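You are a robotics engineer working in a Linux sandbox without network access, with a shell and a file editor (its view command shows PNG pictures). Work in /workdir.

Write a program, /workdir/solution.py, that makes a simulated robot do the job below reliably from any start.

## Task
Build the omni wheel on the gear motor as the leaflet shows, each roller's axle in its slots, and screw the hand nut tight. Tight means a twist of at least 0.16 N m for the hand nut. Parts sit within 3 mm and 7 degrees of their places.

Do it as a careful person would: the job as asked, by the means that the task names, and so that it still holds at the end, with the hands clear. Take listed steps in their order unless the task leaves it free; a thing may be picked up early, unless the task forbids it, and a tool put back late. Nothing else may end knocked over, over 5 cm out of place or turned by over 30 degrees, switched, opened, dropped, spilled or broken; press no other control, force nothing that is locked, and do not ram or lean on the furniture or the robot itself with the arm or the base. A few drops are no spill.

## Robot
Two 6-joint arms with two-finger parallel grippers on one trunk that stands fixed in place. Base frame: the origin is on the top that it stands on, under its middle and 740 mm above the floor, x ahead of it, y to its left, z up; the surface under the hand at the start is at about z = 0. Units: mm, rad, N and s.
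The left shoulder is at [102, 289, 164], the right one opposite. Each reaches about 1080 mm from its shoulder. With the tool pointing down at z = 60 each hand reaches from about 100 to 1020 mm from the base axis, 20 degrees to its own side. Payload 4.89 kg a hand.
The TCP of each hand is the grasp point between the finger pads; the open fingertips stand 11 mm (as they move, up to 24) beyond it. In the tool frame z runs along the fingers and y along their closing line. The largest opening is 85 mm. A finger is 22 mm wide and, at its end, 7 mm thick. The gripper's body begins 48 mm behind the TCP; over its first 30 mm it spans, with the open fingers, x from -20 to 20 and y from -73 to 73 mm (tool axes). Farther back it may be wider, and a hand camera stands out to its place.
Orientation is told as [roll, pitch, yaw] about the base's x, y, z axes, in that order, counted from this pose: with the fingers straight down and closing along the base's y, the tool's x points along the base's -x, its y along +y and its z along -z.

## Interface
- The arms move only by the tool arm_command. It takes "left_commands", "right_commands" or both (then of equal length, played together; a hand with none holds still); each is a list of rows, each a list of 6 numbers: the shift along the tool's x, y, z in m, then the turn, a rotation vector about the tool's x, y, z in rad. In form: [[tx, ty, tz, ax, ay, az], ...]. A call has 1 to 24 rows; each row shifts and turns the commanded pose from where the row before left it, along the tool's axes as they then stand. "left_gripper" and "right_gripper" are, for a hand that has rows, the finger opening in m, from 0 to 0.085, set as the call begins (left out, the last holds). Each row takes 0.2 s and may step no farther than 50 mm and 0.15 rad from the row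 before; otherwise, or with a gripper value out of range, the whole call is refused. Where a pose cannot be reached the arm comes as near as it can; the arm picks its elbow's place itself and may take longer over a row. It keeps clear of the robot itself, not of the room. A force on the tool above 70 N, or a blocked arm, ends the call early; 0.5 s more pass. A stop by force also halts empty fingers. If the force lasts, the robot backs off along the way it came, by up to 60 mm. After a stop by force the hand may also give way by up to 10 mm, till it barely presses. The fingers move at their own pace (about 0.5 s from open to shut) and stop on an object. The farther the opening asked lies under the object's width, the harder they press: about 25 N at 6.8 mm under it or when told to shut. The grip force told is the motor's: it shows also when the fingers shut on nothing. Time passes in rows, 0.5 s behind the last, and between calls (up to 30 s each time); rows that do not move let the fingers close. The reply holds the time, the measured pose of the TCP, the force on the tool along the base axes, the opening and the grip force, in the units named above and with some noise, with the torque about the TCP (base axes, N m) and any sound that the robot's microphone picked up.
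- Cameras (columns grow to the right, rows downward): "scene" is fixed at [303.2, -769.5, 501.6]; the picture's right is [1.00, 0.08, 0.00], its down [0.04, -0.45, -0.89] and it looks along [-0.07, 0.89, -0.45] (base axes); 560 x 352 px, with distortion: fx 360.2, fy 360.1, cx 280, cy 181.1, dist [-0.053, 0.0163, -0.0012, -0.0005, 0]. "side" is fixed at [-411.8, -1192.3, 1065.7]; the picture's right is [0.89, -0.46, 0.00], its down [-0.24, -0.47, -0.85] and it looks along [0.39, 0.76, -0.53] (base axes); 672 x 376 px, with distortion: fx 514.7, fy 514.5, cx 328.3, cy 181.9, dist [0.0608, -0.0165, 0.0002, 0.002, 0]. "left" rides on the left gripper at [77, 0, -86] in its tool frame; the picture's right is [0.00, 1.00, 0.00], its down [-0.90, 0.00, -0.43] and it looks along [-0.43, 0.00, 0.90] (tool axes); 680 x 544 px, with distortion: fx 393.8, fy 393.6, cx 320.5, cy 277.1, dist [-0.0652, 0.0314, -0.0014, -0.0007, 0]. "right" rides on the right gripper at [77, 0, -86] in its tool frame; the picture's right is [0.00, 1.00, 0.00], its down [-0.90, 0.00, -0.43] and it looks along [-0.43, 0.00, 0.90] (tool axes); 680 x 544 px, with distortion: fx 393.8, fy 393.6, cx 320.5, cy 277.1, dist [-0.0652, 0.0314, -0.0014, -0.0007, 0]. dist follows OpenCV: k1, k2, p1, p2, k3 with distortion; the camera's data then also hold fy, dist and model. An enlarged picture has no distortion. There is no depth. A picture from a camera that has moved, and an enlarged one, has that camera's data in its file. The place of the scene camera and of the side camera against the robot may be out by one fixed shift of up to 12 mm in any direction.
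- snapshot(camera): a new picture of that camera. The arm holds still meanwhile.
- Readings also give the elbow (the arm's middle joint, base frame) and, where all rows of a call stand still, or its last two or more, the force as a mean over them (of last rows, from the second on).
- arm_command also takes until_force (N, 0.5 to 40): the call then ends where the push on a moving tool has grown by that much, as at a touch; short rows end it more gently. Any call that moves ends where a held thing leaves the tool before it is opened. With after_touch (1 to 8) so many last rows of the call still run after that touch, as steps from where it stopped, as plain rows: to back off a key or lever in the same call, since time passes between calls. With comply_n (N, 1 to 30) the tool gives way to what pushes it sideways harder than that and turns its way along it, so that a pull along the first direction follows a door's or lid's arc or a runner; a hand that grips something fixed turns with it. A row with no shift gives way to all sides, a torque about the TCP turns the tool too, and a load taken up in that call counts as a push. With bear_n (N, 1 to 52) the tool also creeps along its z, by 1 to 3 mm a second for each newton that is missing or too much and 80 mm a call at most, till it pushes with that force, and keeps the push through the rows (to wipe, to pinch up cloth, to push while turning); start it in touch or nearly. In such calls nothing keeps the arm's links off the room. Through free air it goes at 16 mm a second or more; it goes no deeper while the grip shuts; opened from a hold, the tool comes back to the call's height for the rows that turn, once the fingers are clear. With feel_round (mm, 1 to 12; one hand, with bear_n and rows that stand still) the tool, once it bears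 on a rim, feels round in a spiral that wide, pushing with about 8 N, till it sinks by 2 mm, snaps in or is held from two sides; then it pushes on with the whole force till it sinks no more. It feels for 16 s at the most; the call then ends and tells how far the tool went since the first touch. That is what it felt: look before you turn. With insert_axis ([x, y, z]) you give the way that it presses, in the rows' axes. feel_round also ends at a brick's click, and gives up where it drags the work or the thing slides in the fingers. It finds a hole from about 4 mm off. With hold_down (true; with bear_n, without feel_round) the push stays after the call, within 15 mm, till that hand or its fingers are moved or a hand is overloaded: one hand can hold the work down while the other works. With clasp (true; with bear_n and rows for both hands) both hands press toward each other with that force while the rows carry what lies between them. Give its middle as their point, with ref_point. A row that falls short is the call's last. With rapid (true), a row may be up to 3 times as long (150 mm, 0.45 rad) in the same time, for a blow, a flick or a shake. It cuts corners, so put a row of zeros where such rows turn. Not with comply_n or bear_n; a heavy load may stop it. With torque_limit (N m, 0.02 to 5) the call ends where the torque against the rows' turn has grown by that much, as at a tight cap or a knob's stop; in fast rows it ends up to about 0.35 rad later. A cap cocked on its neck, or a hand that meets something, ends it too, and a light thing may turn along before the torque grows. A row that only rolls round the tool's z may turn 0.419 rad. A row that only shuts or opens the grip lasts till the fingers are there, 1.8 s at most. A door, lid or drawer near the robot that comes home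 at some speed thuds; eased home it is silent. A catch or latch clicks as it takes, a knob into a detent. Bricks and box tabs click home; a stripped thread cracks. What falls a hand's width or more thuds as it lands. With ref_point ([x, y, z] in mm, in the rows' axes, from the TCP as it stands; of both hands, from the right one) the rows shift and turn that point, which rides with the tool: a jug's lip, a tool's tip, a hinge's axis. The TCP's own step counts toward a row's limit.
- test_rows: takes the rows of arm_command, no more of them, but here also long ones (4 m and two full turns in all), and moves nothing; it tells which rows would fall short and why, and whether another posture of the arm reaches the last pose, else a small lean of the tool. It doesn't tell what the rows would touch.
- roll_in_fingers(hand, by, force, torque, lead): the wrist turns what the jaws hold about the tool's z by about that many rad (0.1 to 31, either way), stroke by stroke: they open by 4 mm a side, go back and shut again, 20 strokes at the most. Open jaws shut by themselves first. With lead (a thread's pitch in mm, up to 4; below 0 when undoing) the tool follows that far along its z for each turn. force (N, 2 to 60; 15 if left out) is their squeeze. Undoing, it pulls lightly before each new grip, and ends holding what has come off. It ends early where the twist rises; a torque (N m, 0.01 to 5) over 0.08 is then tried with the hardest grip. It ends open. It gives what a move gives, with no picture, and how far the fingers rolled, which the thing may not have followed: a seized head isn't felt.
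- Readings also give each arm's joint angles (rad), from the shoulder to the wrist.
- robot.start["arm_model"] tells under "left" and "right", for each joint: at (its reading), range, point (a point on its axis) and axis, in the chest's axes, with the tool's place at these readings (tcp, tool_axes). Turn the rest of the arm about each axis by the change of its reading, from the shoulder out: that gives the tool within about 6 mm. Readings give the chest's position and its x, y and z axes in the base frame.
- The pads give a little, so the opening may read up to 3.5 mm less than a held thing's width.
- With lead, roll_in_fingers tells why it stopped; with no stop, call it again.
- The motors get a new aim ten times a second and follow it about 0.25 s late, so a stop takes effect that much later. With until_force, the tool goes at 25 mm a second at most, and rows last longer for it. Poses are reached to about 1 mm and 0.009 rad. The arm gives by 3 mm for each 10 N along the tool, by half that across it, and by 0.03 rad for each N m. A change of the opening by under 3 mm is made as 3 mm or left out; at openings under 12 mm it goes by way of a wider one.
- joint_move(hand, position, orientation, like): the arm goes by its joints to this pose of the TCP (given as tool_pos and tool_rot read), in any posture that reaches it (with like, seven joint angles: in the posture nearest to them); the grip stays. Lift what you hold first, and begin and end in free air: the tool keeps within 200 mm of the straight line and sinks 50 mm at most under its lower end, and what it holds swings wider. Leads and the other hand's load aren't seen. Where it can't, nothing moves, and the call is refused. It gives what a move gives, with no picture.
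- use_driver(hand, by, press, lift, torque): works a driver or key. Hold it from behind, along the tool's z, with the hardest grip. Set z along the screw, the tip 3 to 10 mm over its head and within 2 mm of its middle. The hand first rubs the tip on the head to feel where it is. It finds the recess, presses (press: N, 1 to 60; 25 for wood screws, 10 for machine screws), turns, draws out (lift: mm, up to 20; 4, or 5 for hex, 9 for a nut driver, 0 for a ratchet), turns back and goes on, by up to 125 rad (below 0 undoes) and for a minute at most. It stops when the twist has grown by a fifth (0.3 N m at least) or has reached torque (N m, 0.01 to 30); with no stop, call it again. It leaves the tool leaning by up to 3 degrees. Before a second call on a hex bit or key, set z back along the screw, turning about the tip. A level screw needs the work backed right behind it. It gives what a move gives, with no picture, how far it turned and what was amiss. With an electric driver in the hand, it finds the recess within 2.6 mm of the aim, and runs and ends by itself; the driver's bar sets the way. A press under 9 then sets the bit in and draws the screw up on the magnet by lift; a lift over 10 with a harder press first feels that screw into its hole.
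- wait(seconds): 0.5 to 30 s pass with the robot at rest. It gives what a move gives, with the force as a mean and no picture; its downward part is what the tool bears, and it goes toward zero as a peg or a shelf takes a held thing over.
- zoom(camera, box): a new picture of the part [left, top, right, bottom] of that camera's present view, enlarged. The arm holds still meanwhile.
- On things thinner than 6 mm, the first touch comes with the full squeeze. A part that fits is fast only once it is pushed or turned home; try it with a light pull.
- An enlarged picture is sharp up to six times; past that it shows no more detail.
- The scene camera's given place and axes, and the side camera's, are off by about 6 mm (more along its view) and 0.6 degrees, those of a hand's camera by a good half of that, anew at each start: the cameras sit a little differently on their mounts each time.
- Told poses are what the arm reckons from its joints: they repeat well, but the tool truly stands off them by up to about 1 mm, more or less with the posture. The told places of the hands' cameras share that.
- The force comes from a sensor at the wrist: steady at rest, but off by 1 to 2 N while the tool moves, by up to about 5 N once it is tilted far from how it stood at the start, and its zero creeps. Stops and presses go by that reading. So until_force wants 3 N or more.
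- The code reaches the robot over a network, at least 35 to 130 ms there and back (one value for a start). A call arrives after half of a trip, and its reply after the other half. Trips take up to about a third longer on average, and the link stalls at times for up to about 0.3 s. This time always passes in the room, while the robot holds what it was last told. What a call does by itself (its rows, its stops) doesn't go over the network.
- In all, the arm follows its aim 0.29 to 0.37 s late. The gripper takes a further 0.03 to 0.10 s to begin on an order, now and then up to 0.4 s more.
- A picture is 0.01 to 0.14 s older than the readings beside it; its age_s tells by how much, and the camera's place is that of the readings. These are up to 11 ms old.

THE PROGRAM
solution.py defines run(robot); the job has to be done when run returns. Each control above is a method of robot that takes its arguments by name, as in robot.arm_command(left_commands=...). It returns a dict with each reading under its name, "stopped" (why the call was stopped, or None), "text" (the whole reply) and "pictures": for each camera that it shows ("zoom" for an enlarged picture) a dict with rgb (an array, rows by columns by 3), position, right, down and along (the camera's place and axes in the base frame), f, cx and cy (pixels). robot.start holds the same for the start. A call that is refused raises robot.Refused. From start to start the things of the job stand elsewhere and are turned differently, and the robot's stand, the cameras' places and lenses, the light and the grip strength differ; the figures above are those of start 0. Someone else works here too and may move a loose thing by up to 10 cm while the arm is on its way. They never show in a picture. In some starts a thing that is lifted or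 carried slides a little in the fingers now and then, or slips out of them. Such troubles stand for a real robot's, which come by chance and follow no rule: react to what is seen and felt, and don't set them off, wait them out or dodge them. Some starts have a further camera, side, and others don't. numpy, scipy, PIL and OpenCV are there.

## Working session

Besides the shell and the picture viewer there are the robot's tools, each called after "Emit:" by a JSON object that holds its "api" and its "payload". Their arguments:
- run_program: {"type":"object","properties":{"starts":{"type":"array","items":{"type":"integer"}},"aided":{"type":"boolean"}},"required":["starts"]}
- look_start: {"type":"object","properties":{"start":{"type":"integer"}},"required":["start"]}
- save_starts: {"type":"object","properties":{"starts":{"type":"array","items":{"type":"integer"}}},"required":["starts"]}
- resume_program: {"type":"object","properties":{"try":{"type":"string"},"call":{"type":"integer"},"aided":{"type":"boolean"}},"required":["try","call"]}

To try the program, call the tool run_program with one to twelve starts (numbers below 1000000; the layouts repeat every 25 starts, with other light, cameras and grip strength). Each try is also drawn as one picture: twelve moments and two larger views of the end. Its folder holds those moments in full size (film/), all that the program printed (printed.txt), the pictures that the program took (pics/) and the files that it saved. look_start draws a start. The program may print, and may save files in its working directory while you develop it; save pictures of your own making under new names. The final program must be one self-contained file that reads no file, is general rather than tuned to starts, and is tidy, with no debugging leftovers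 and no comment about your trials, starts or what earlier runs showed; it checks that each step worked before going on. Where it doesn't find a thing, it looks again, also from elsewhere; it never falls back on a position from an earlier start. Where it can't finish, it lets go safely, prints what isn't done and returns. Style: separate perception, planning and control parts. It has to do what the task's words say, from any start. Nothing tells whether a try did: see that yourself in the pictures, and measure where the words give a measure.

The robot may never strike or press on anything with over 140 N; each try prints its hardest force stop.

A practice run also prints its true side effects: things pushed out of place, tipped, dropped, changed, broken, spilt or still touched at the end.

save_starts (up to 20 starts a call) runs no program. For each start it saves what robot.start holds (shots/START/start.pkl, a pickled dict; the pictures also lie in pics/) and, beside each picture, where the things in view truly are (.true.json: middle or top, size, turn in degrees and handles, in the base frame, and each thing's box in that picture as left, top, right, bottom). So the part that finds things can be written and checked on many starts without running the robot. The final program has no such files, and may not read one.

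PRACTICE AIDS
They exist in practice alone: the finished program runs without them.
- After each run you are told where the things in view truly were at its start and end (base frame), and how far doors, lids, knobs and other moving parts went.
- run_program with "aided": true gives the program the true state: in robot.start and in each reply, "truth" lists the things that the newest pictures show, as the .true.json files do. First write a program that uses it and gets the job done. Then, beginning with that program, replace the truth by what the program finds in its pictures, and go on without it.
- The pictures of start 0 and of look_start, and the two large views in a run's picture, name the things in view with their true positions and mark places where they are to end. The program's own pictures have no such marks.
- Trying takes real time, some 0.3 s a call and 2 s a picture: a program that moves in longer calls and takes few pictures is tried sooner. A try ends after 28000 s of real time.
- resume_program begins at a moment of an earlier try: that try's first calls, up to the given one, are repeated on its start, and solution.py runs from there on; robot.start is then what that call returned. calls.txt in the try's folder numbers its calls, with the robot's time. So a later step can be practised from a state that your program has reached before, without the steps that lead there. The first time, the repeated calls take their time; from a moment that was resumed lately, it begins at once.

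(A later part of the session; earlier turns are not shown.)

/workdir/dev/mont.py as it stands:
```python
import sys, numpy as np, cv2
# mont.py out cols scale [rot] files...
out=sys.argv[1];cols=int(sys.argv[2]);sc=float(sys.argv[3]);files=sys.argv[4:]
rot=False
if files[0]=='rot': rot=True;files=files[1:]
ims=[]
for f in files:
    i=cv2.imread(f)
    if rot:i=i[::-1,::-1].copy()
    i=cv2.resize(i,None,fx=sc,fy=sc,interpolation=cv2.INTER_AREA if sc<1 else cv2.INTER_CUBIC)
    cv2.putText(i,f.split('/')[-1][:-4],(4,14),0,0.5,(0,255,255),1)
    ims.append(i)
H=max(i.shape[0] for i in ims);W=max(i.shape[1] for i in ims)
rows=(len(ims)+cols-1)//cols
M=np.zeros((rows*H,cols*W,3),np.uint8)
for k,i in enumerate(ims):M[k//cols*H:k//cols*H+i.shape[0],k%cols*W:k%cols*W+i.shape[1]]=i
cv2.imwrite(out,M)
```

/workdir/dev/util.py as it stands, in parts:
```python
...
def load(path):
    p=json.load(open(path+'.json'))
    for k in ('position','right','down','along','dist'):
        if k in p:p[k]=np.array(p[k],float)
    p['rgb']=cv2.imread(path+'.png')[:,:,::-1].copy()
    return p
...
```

```bash
cd /workdir; cat solution.py; ls runs/006_start0/pics runs/005_start0/pics shots/0 shots/0/pics; cat shots/0/pics/*scene*.true.json | head -c 5000; python3 -c "
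import pickle
d=pickle.load(open('shots/0/start.pkl','rb'))
for k,v in d.items():
    if k!='pictures': print(k, str(v)[:1500])
"
```

```text
import numpy as np, json, pickle
from scipy.spatial.transform import Rotation as Rot
R0=np.diag([-1.,1,-1])
def pose(r,h):
    return np.array(r[h+'_tool_pos'],float), Rot.from_euler('xyz',r[h+'_tool_rot']).as_matrix()@R0
def down(yaw,pitch=0,roll=0):
    return Rot.from_euler('xyz',[roll,pitch,yaw]).as_matrix()@R0
class Arm:
    def __init__(s,robot,h):
        s.robot=robot;s.h=h;s.r=robot.start;s.p,s.R=pose(s.r,h)
    def rows(s,p,R,step=45,astep=0.14):
        p=np.array(p,float)
        rv=Rot.from_matrix(s.R.T@R).as_rotvec()
        n=int(max(1,np.ceil(np.linalg.norm(p-s.p)/step),np.ceil(np.linalg.norm(rv)/astep)))
        out=[];Rc=s.R.copy()
        for i in range(n):
            out.append(list(Rc.T@(p-s.p)/n/1000)+list(rv/n))
            Rc=Rc@Rot.from_rotvec(rv/n).as_matrix()
        return [[float(x) for x in r] for r in out]
    def go(s,p,R=None,grip=None,step=45,**kw):
        R=s.R if R is None else R
        rows=s.rows(p,R,step)
        for i in range(0,len(rows),24):
            a={s.h+'_commands':rows[i:i+24]}
            if grip is not None:a[s.h+'_gripper']=grip/1000
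            s.r=s.robot.arm_command(**a,**kw)
            if s.r['stopped']: break
        s.p,s.R=np.array(p,float),R
        if s.r['stopped'] or np.linalg.norm(s.p-s.r[s.h+'_tool_pos'])>2:print(s.h,'go',np.round(p,1),'->',s.r[s.h+'_tool_pos'],s.r[s.h+'_tool_rot'],s.r['stopped'],s.r[s.h+'_wrist_force'],s.r[s.h+'_grip_width'],list(s.r.get('pictures',{})))
        return s.r
CAM=np.array([77.,0,-86]); ALONG=np.array([-0.431,0,0.9024])
def lookpose(target,dist,yaw,pitch,off=0.0):
    """tool pose such that the target is on a ray `off` rad above the optical axis"""
    R=Rot.from_euler('z',yaw).as_matrix()@down(0,pitch)
    ray=Rot.from_rotvec([0,off,0]).as_matrix()@ALONG
    return np.array(target,float)-R@(CAM+ray*dist),R
def project(pic,P):
    d=np.array(P,float)-pic['position']
    return np.array([d@pic['right'],d@pic['down']])/(d@pic['along'])*pic['f']+[pic['cx'],pic['cy']]
def zoom_at(robot,a,P,half):
    R=a.R;c=a.p+R@CAM
    pic=dict(position=c,right=R@[0,1,0],down=R@[-0.9024,0,-0.431],along=R@ALONG,f=393.8,cx=320.5,cy=277.1)
    u,v=project(pic,P);w=half*393.8/((np.array(P)-c)@pic['along'])
    box=[max(0,u-w*1.25),max(0,v-w),min(680,u+w*1.25),min(544,v+w)]
    return robot.zoom(camera=a.h,box=[int(x) for x in box])
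def run(robot):
    a=Arm(robot,'right'); l=Arm(robot,'left')
    l.go([400,600,330],down(0.5))
    def tour(M,half,views):
        for yaw,pitch,d in views:
            a.go(*lookpose(M,d,yaw,pitch,0.12)); robot.arm_command(right_commands=[[0]*6]); zoom_at(robot,a,M,half)
    a.go([330,60,300],down(0))
    tour([268,82,55],65,((0,0.3,230),(0,-0.25,230),(-1.5,-0.2,230),(-1.5,0.3,230),(1.5,0,230),(3,0.0,230),(3,0.3,300),(1,0.0,300)))
    tour([380,187,15],80,((0,0.3,240),(0,-0.3,240),(-1.5,-0.1,240),(1.5,-0.1,240),(3,0.1,240)))
    a.go([330,0,300],down(0))
    tour([238,-120,20],40,((3,0,150),(1.5,-0.3,170),(1.5,0.3,170),(0,0.3,170),(0,-0.3,170)))
    tour([446,-239,5],80,((0,0.3,240),(0,-0.3,240),(1.5,0,240),(-1.5,0,240)))
    a.go([330,-100,300],down(0))
    tour([122,-44,10],30,((0,0.45,200),(1.5,0.0,180),(1.5,-0.4,200),(3,-0.3,200),(3,0.1,200)))
    a.go([330,-300,300],down(1))
    l.go([330,400,330],down(0))
    a,l=l,a
    for yaw,pitch,d in ((0,0.3,240),(0,-0.2,240),(-1.5,-0.1,240),(1.5,-0.1,240),(2.8,0.0,240)):
        a.go(*lookpose([321,495,7],d,yaw,pitch,0.12)); robot.arm_command(left_commands=[[0]*6]); zoom_at(robot,a,[321,495,7],80)
runs/005_start0/pics:
000_left.json
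000_left.png
000_right.json
000_right.png
000_scene.json
000_scene.png
000_side.json
000_side.png
054_right.json
054_right.png
057_right.json
057_right.png
060_right.json
060_right.png
061_zoom.json
061_zoom.png
063_right.json
063_right.png
064_zoom.json
064_zoom.png
067_right.json
067_right.png
068_zoom.json
068_zoom.png
070_right.json
070_right.png
071_zoom.json
071_zoom.png
073_right.json
073_right.png
075_zoom.json
075_zoom.png
077_right.json
077_right.png
078_zoom.json
078_zoom.png

runs/006_start0/pics:
000_left.json
000_left.png
000_right.json
000_right.png
000_scene.json
000_scene.png
000_side.json
000_side.png
002_right.json
002_right.png
004_right.json
004_right.png
006_left.json
006_left.png
009_left.json
009_left.png

shots/0:
pics
start.pkl

shots/0/pics:
000_left.json
000_left.png
000_left.true.json
000_right.json
000_right.png
000_right.true.json
000_scene.json
000_scene.png
000_scene.true.json
000_side.json
000_side.png
000_side.true.json
{"time_s": 0.0, "things": [{"name": "blue spoke plate", "centre": [321.0, 495.0, 7.0], "size": [140.0, 146.0, 14.0], "yaw": 2.0, "tilt": 0, "foot_top_z": [0.0, 14.0], "box": [291, 139, 329, 157]}, {"name": "roller", "centre": [191.0, 274.0, 20.0], "size": [28.0, 28.0, 60.0], "yaw": -106.0, "tilt": 90, "foot_top_z": [3.0, 37.0], "box": [260, 164, 277, 173]}, {"name": "roller", "centre": [176.0, 225.0, 20.0], "size": [28.0, 28.0, 60.0], "yaw": -106.0, "tilt": 90, "foot_top_z": [3.0, 37.0], "box": [254, 171, 271, 180]}, {"name": "roller", "centre": [161.0, 175.0, 20.0], "size": [28.0, 28.0, 60.0], "yaw": -106.0, "tilt": 90, "foot_top_z": [3.0, 37.0], "box": [246, 178, 265, 188]}, {"name": "roller", "centre": [147.0, 125.0, 20.0], "size": [28.0, 28.0, 60.0], "yaw": -106.0, "tilt": 90, "foot_top_z": [3.0, 37.0], "box": [238,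 185, 258, 196]}, {"name": "roller", "centre": [132.0, 75.0, 20.0], "size": [28.0, 28.0, 60.0], "yaw": -106.0, "tilt": 90, "foot_top_z": [3.0, 37.0], "box": [229, 193, 250, 204]}, {"name": "white spoke plate", "centre": [380.0, 187.0, 15.0], "size": [146.0, 146.0, 29.0], "yaw": 10.0, "tilt": 0, "foot_top_z": [0.0, 29.0], "box": [304, 170, 355, 201]}, {"name": "roller", "centre": [238.0, -16.0, 20.0], "size": [28.0, 28.0, 60.0], "yaw": -90.0, "tilt": 90, "foot_top_z": [3.0, 37.0], "box": [263, 213, 288, 224]}, {"name": "roller", "centre": [238.0, -68.0, 20.0], "size": [28.0, 28.0, 60.0], "yaw": -90.0, "tilt": 90, "foot_top_z": [3.0, 37.0], "box": [260, 225, 286, 237]}, {"name": "roller", "centre": [238.0, -120.0, 20.0], "size": [28.0, 28.0, 60.0], "yaw": -90.0, "tilt": 90, "foot_top_z": [3.0, 37.0], "box": [258, 237, 285, 250]}, {"name": "roller", "centre": [239.0, -172.0, 20.0], "size": [28.0, 28.0, 60.0], "yaw": -90.0, "tilt": 90, "foot_top_z": [3.0, 37.0], "box": [254, 252, 283, 265]}, {"name": "roller", "centre": [239.0, -225.0, 20.0], "size": [28.0, 28.0, 60.0], "yaw": -90.0, "tilt": 90, "foot_top_z": [3.0, 37.0], "box": [251, 269, 282, 284]}, {"name": "green spoke plate", "centre": [446.0, -239.0, 5.0], "size": [140.0, 146.0, 10.0], "yaw": -175.0, "tilt": 0, "foot_top_z": [0.0, 10.0], "box": [336, 265, 416, 325]}, {"name": "hand nut", "centre": [122.0, -44.0, 10.0], "size": [37.0, 39.0, 19.0], "yaw": 175.0, "tilt": 0, "foot_top_z": [0.0, 19.0], "box": [219, 219, 235, 233]}, {"name": "leaflet", "centre": [626.0, 97.0, 133.0], "size": [420.0, 193.0, 265.0], "yaw": -93.0, "tilt": 0, "foot_top_z": [0.0, 265.0], "box": [377, 92, 501, 260]}, {"name": "roller holder", "centre": [238.0, -121.0, 11.0], "size": [250.0, 72.0, 22.0], "yaw": -90.0, "tilt": 0, "foot_top_z": [0.0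, 22.0], "box": [247, 213, 290, 291]}]}stopped None
text time_s: 0.0
left_tool_pos: [497.3, 418.5, 360.7]
left_tool_rot: [0.0, -0.001, -0.002]
left_wrist_force: [0.0, 0.0, 0.0]
left_torque: [0.0, 0.0, 0.0]
left_grip_width: 85.1
left_grasp_force: 0.0
left_joint angles: [-0.309, -0.18, 0.0, 1.698, 1.522, 1.571, -0.311]
left_elbow: [-9.8, 389.9, 582.0]
right_tool_pos: [473.5, -27.8, 299.5]
right_tool_rot: [0.0, 0.0, 0.0]
right_wrist_force: [0.0, 0.0, 0.0]
right_torque: [0.0, 0.0, 0.0]
right_grip_width: 85.1
right_grasp_force: 0.1
right_joint angles: [0.522, 0.152, 0.0, 1.529, 1.681, 1.571, 0.52]
right_elbow: [111.9, -382.0, 584.1]
chest position: [-0.1, 0.2, 164.1]
chest axes: [[1.0, -0.0004, 0.0], [0.0004, 1.0, 0.0], [0.0, 0.0, 1.0]]
time_s 0.0
left_tool_pos [497.3, 418.5, 360.7]
left_tool_rot [0.0, -0.001, -0.002]
left_wrist_force [0.0, 0.0, 0.0]
left_torque [0.0, 0.0, 0.0]
left_grip_width 85.1
left_grasp_force 0.0
left_joint angles [-0.309, -0.18, 0.0, 1.698, 1.522, 1.571, -0.311]
left_elbow [-9.8, 389.9, 582.0]
right_tool_pos [473.5, -27.8, 299.5]
right_tool_rot [0.0, 0.0, 0.0]
right_wrist_force [0.0, 0.0, 0.0]
right_torque [0.0, 0.0, 0.0]
right_grip_width 85.1
right_grasp_force 0.1
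right_joint angles [0.522, 0.152, 0.0, 1.529, 1.681, 1.571, 0.52]
right_elbow [111.9, -382.0, 584.1]
chest position [-0.1, 0.2, 164.1]
chest axes [[1.0, -0.0004, 0.0], [0.0004, 1.0, 0.0], [0.0, 0.0, 1.0]]
arm_model {'left': {'at': [-0.30875, -0.17959, 0.0, 1.6989, 1.52123, 1.5701, -0.31067], 'range': [[-2.96706, 2.96706], [-1.65806, 1.95477], [0.0, 0.0], [0.03491, 2.86234], [-1.15192, 4.76475], [-2.96706, 2.96706], [-3.05433, 3.05433]], 'point': [[60.0, 420.0, 0.0], [101.9, 288.5, 0.0], [101.9, 288.5, 0.0], [-10.2, 390.3, 418.2], [362.8, 509.2, 438.4], [401.4, 388.2, 438.4], [496.9, 418.6, 338.6]], 'axis': [[0.0, 0.0, -1.0], [-0.3038, 0.9527, 0.0], [0.0, 0.0, 0.0], [-0.3038, 0.9527, 0.0], [0.3038, -0.9527, 0.0], [0.9527, 0.3038, 0.0019], [-0.002, 0.0001, 1.0]], 'slides': [False, False, False, False, False, False, False], 'tcp': [497.2, 418.6, 196.5], 'tool_axes': [[-1.0, 0.002, -0.002], [0.002, 1.0, -0.0001], [0.002, -0.0001, -1.0]]}, 'right': {'at': [0.52185, 0.15184, 0.0, 1.52821, 1.6811, 1.57062, 0.52063], 'range': [[-2.96706, 2.96706], [-1.65806, 1.95477], [0.0, 0.0], [0.03491, 2.86234], [-1.15192, 4.76475], [-2.96706, 2.96706], [-3.05433, 3.05433]], 'point': [[60.0, -420.0, 0.0], [-8.8, -300.4, 0.0], [-8.8, -300.4, 0.0], [112.3, -381.9, 420.1], [450.1, -187.7, 377.3], [386.8, -77.6, 377.3], [473.5, -27.6, 277.4]], 'axis': [[0.0, 0.0, 1.0], [-0.4984, 0.8669, 0.0], [0.0, 0.0, 0.0], [-0.4984, 0.8669, 0.0], [0.4984, -0.8669, 0.0], [-0.8669, -0.4984, -0.0009], [0.0007, 0.0006, -1.0]], 'slides': [False, False, False, False, False, False, False], 'tcp': [473.6, -27.6, 135.4], 'tool_axes': [[-1.0, -0.0012, -0.0007], [-0.0012, 1.0, 0.0006], [0.0007, 0.0006, -1.0]]}}
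```

View /workdir/start0/pics/000_scene.png

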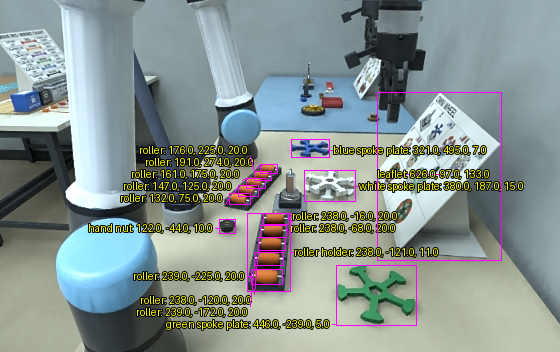

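```bash
cd /workdir; python3 dev/mont.py v/a.png 2 1 rot runs/006_start0/pics/002_right.png runs/006_start0/pics/004_right.png runs/006_start0/pics/006_left.png runs/006_start0/pics/009_left.png; python3 dev/mont.py v/b.png 3 0.75 runs/005_start0/pics/0{54,57,60,63,67,70,73,77}_right.png; python3 dev/mont.py v/c.png 3 0.8 runs/005_start0/pics/*zoom.png
```

```text
(no output)
```

View /workdir/v/a.png

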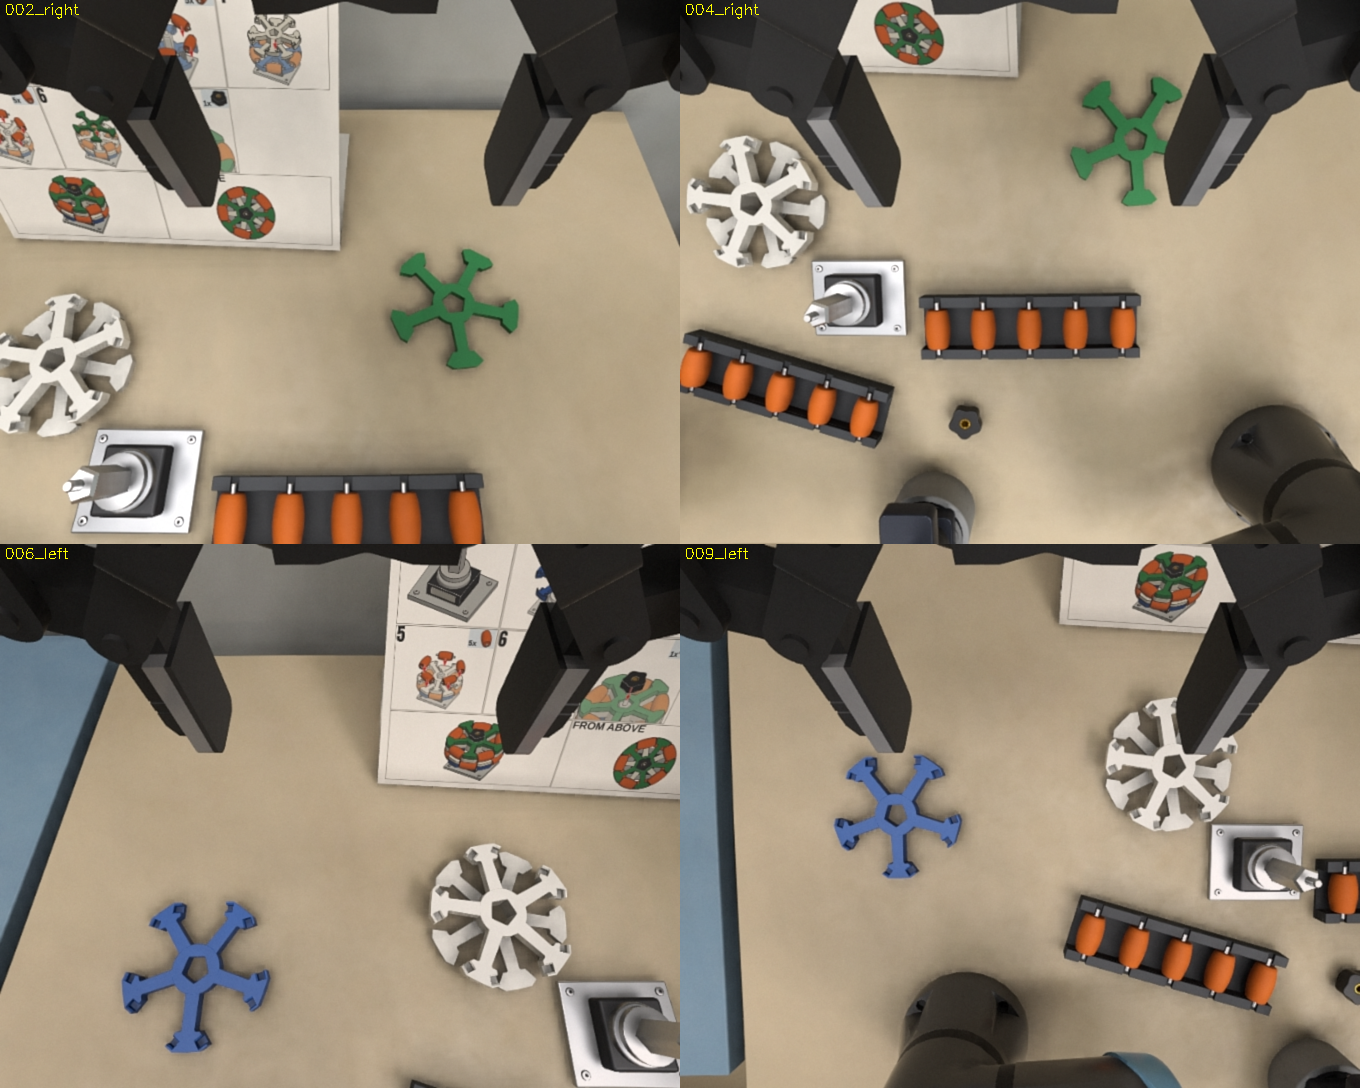

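View /workdir/v/b.png

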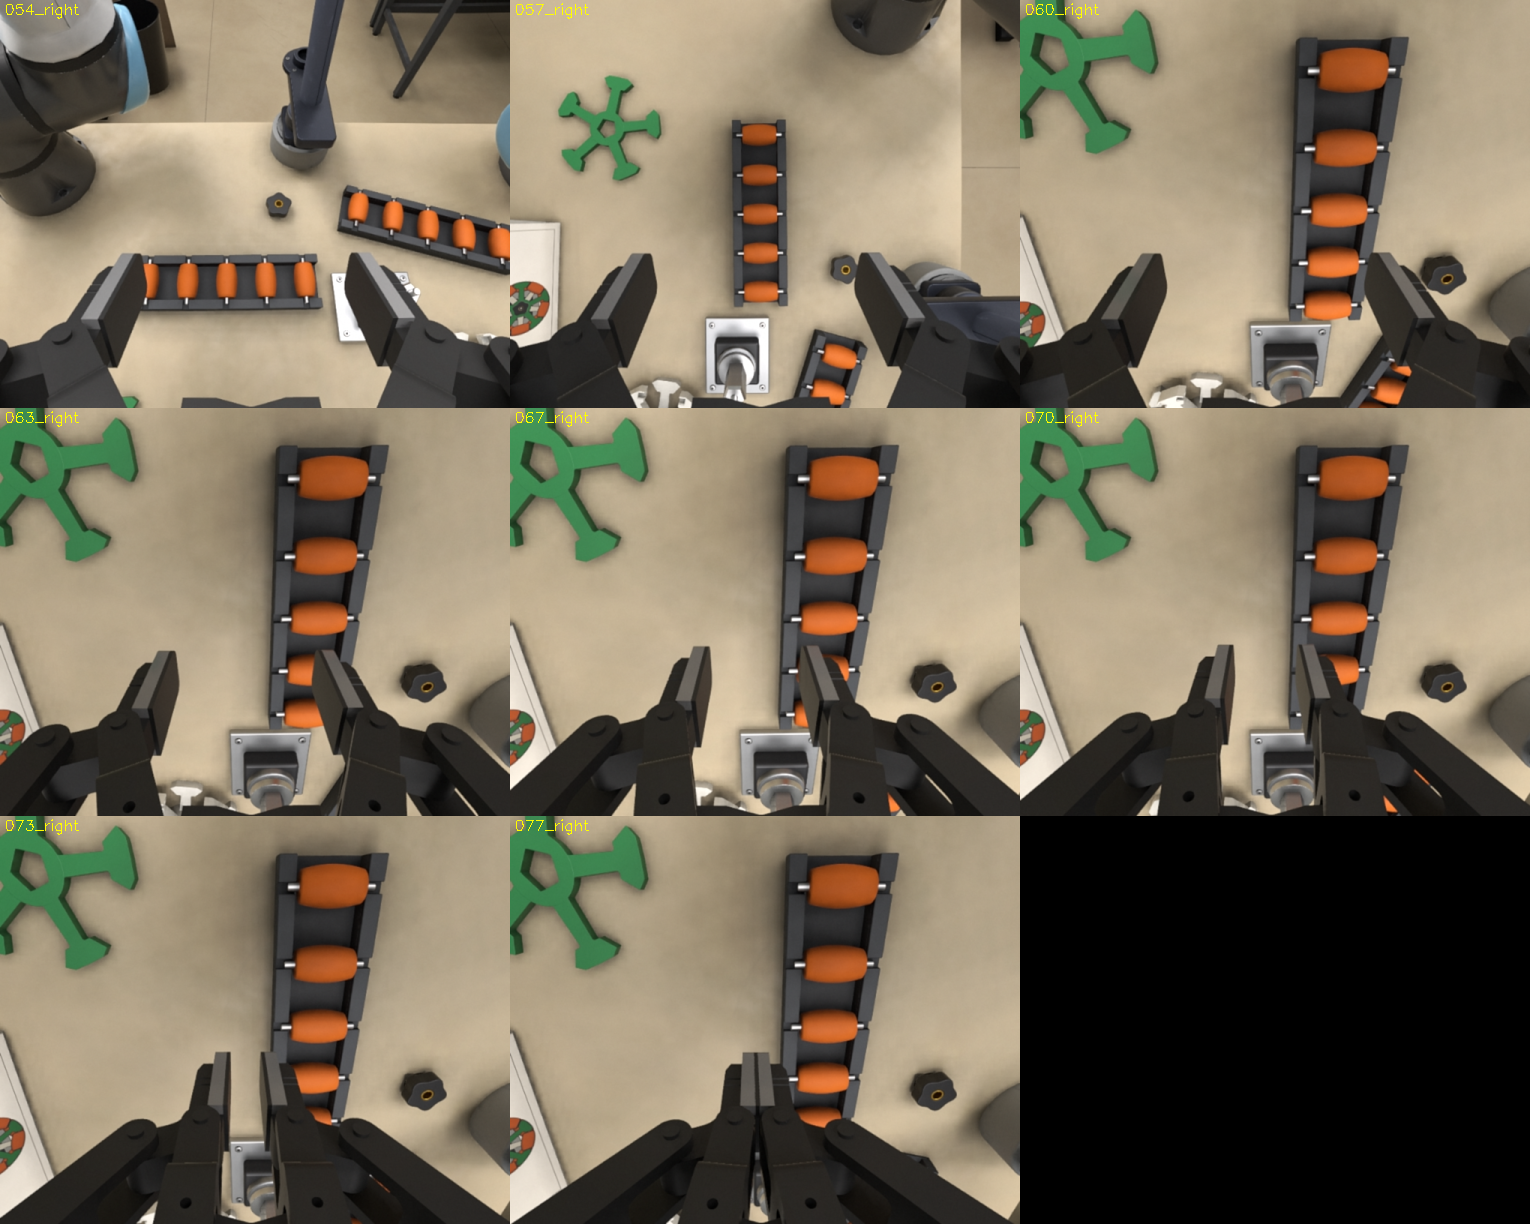

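View /workdir/v/c.png

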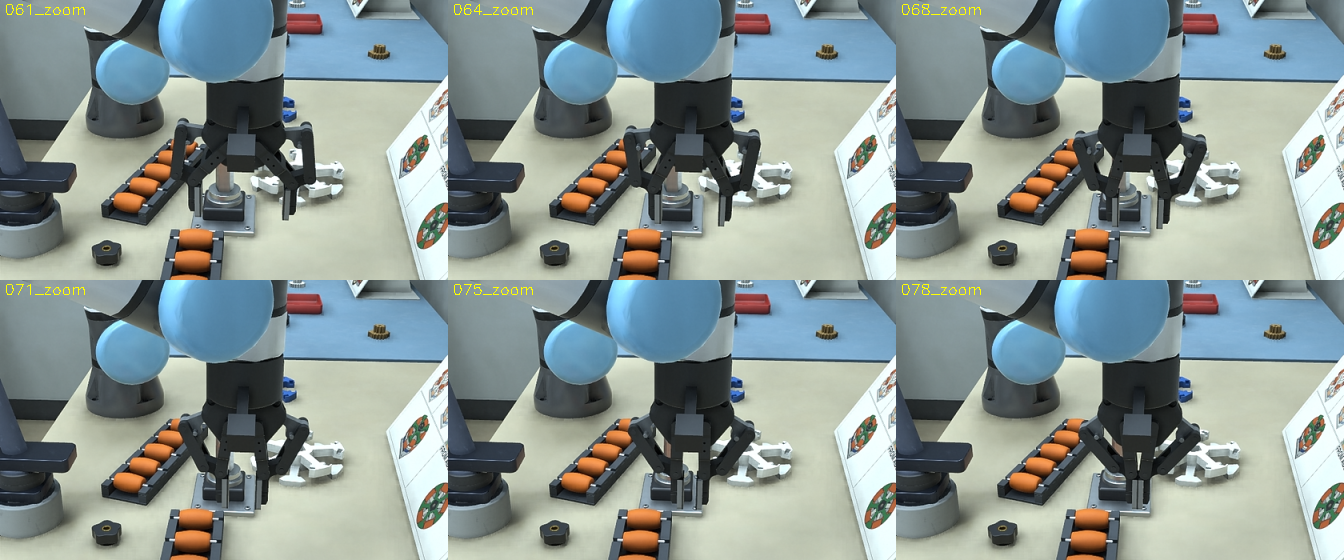

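```bash
cd /workdir; python3 dev/mont.py v/a.png 4 0.6 rot $(for i in 0 1 2 3 4 5 6 7 8 9 10 11; do echo runs/006_start$i/pics/004_right.png; done); cat runs/008_start0/pics/$(ls runs/008_start0/pics | grep zoom.json | head -1); python3 -c "
import cv2,glob
for f in sorted(glob.glob('runs/008_start0/pics/*zoom.png'))[:12]: print(cv2.imread(f).shape)"; cat runs/007_start0/printed.txt | head -30
```

```text
{"position": [262.1, 82.3, 284.8], "right": [-0.0016, 1.0, 0.0009], "down": [0.9896, 0.0015, 0.1434], "along": [0.1434, 0.0012, -0.9896], "f": 941.5, "cx": 340.8, "cy": 389.6, "age_s": 0.037}(545, 680, 3)
(545, 680, 3)
(545, 680, 3)
(545, 680, 3)
(545, 680, 3)
(545, 680, 3)
(545, 680, 3)
(545, 680, 3)
(545, 680, 3)
(545, 680, 3)
(545, 680, 3)
(545, 680, 3)
right go [ 400 -400  300] -> [399.5, -400.1, 299.4] [0.003, -0.002, 0.002] None [0.6, -0.2, -0.6] 85.1 []
left go [350 350 250] -> [349.7, 350.4, 249.2] [0.0, -0.003, -0.002] None [0.1, 0.2, 0.2] 36.5 []
L (83, 309, 18) [['body132', 'body107', 'body83'], ['body148', 'body143', 'body135']]
L (121, 308, 9) [['body89', 'body53', 'body8'], ['body111', 'body97', 'body79']]
L (144, 322, -16) [['body77', 'body12', 'body49'], ['body94', 'body18', 'body11']]
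L (176, 339, -14) [['body54', 'body79', 'ok'], ['body68', 'body63', 'ok']]
L (189, 362, -11) [['body51', 'body64', 'ok'], ['body62', 'body49', 'ok']]
L (184, 406, 4) [['body67', 'body10', 'ok'], ['body67', 'joint638', 'joint629']]
L (202, 427, -7) [['body69', 'body63', 'ok'], ['body68', 'body63', 'ok']]
L (209, 479, -7) [['body92', 'body18', 'ok'], ['body91', 'body18', 'ok']]
L (249, 385, -5) [['body86', 'ok', 'ok'], ['body61', 'ok', 'ok']]
L (191, 274, -16) [['body15', 'body9', 'ok'], ['body66', 'ok', 'ok']]
L (100, -25, 1) [['body6', 'ok', 'ok'], ['ok', 'ok', 'ok']]
L (99, 27, 1) [['body9', 'ok', 'ok'], ['ok', 'ok', 'ok']]
L (64, 106, -30) [['ok', 'ok', 'ok'], ['joint666', 'joint659', 'joint652']]
L (87, 122, -16) [['ok', 'ok', 'ok'], ['joint671', 'joint661', 'joint652']]
left go [425.1 712.2 420. ] -> [424.7, 712.9, 419.4] [-0.003, 0.0, 0.947] None [-0.5, -0.1, -0.6] 36.5 []
left go [173.8 873.5 420. ] -> [174.3, 873.8, 419.9] [0.002, 0.0, 1.599] None [0.1, -0.2, -0.6] 36.5 []
right go [300  50 250] -> [299.7, 49.9, 250.7] [0.0, 0.003, 1.0] None [0.2, -1.0, 0.8] 35.8 []
R 1.6 (83, 309, 18) [['otherarm39', 'otherarm67', 'body20'], ['otherarm39', 'otherarm67', 'body20']]
R 1.6 (121, 308, 9) [['otherarm27', 'body26', 'body9'], ['otherarm24', 'body26', 'body7']]
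R 1.6 (144, 322, -16) [['otherarm62', 'otherarm30', 'ok'], ['otherarm58', 'otherarm31', 'ok']]
R 1.6 (176, 339, -14) [['otherarm79', 'otherarm26', 'otherarm11'], ['otherarm68', 'otherarm27', 'otherarm11']]
R 1.6 (189, 362, -11) [['otherarm100', 'otherarm55', 'otherarm86'], ['otherarm82', 'otherarm52', 'otherarm86']]
R 1.6 (184, 406, 4) [['otherarm142', 'otherarm102', 'otherarm59'], ['otherarm125', 'otherarm94', 'otherarm55']]
R 1.6 (202, 427, -7) [['otherarm158', 'otherarm120', 'otherarm81'], ['otherarm140', 'otherarm102', 'otherarm75']]
R 1.6 (209, 479, -7) [['otherarm204', 'otherarm168', 'otherarm135'], ['otherarm185', 'otherarm148', 'otherarm118']]
R 1.6 (249, 385, -5) [['otherarm108', 'otherarm66', 'otherarm20'], ['otherarm88', 'otherarm48', 'otherarm16']]
R 1.6 (191, 274, -16) [['otherarm8', 'ok', 'ok'], ['otherarm6', 'ok', 'ok']]
R 1.6 (100, -25, 1) [['ok', 'ok', 'body66'], ['ok', 'ok', 'body68']]
```

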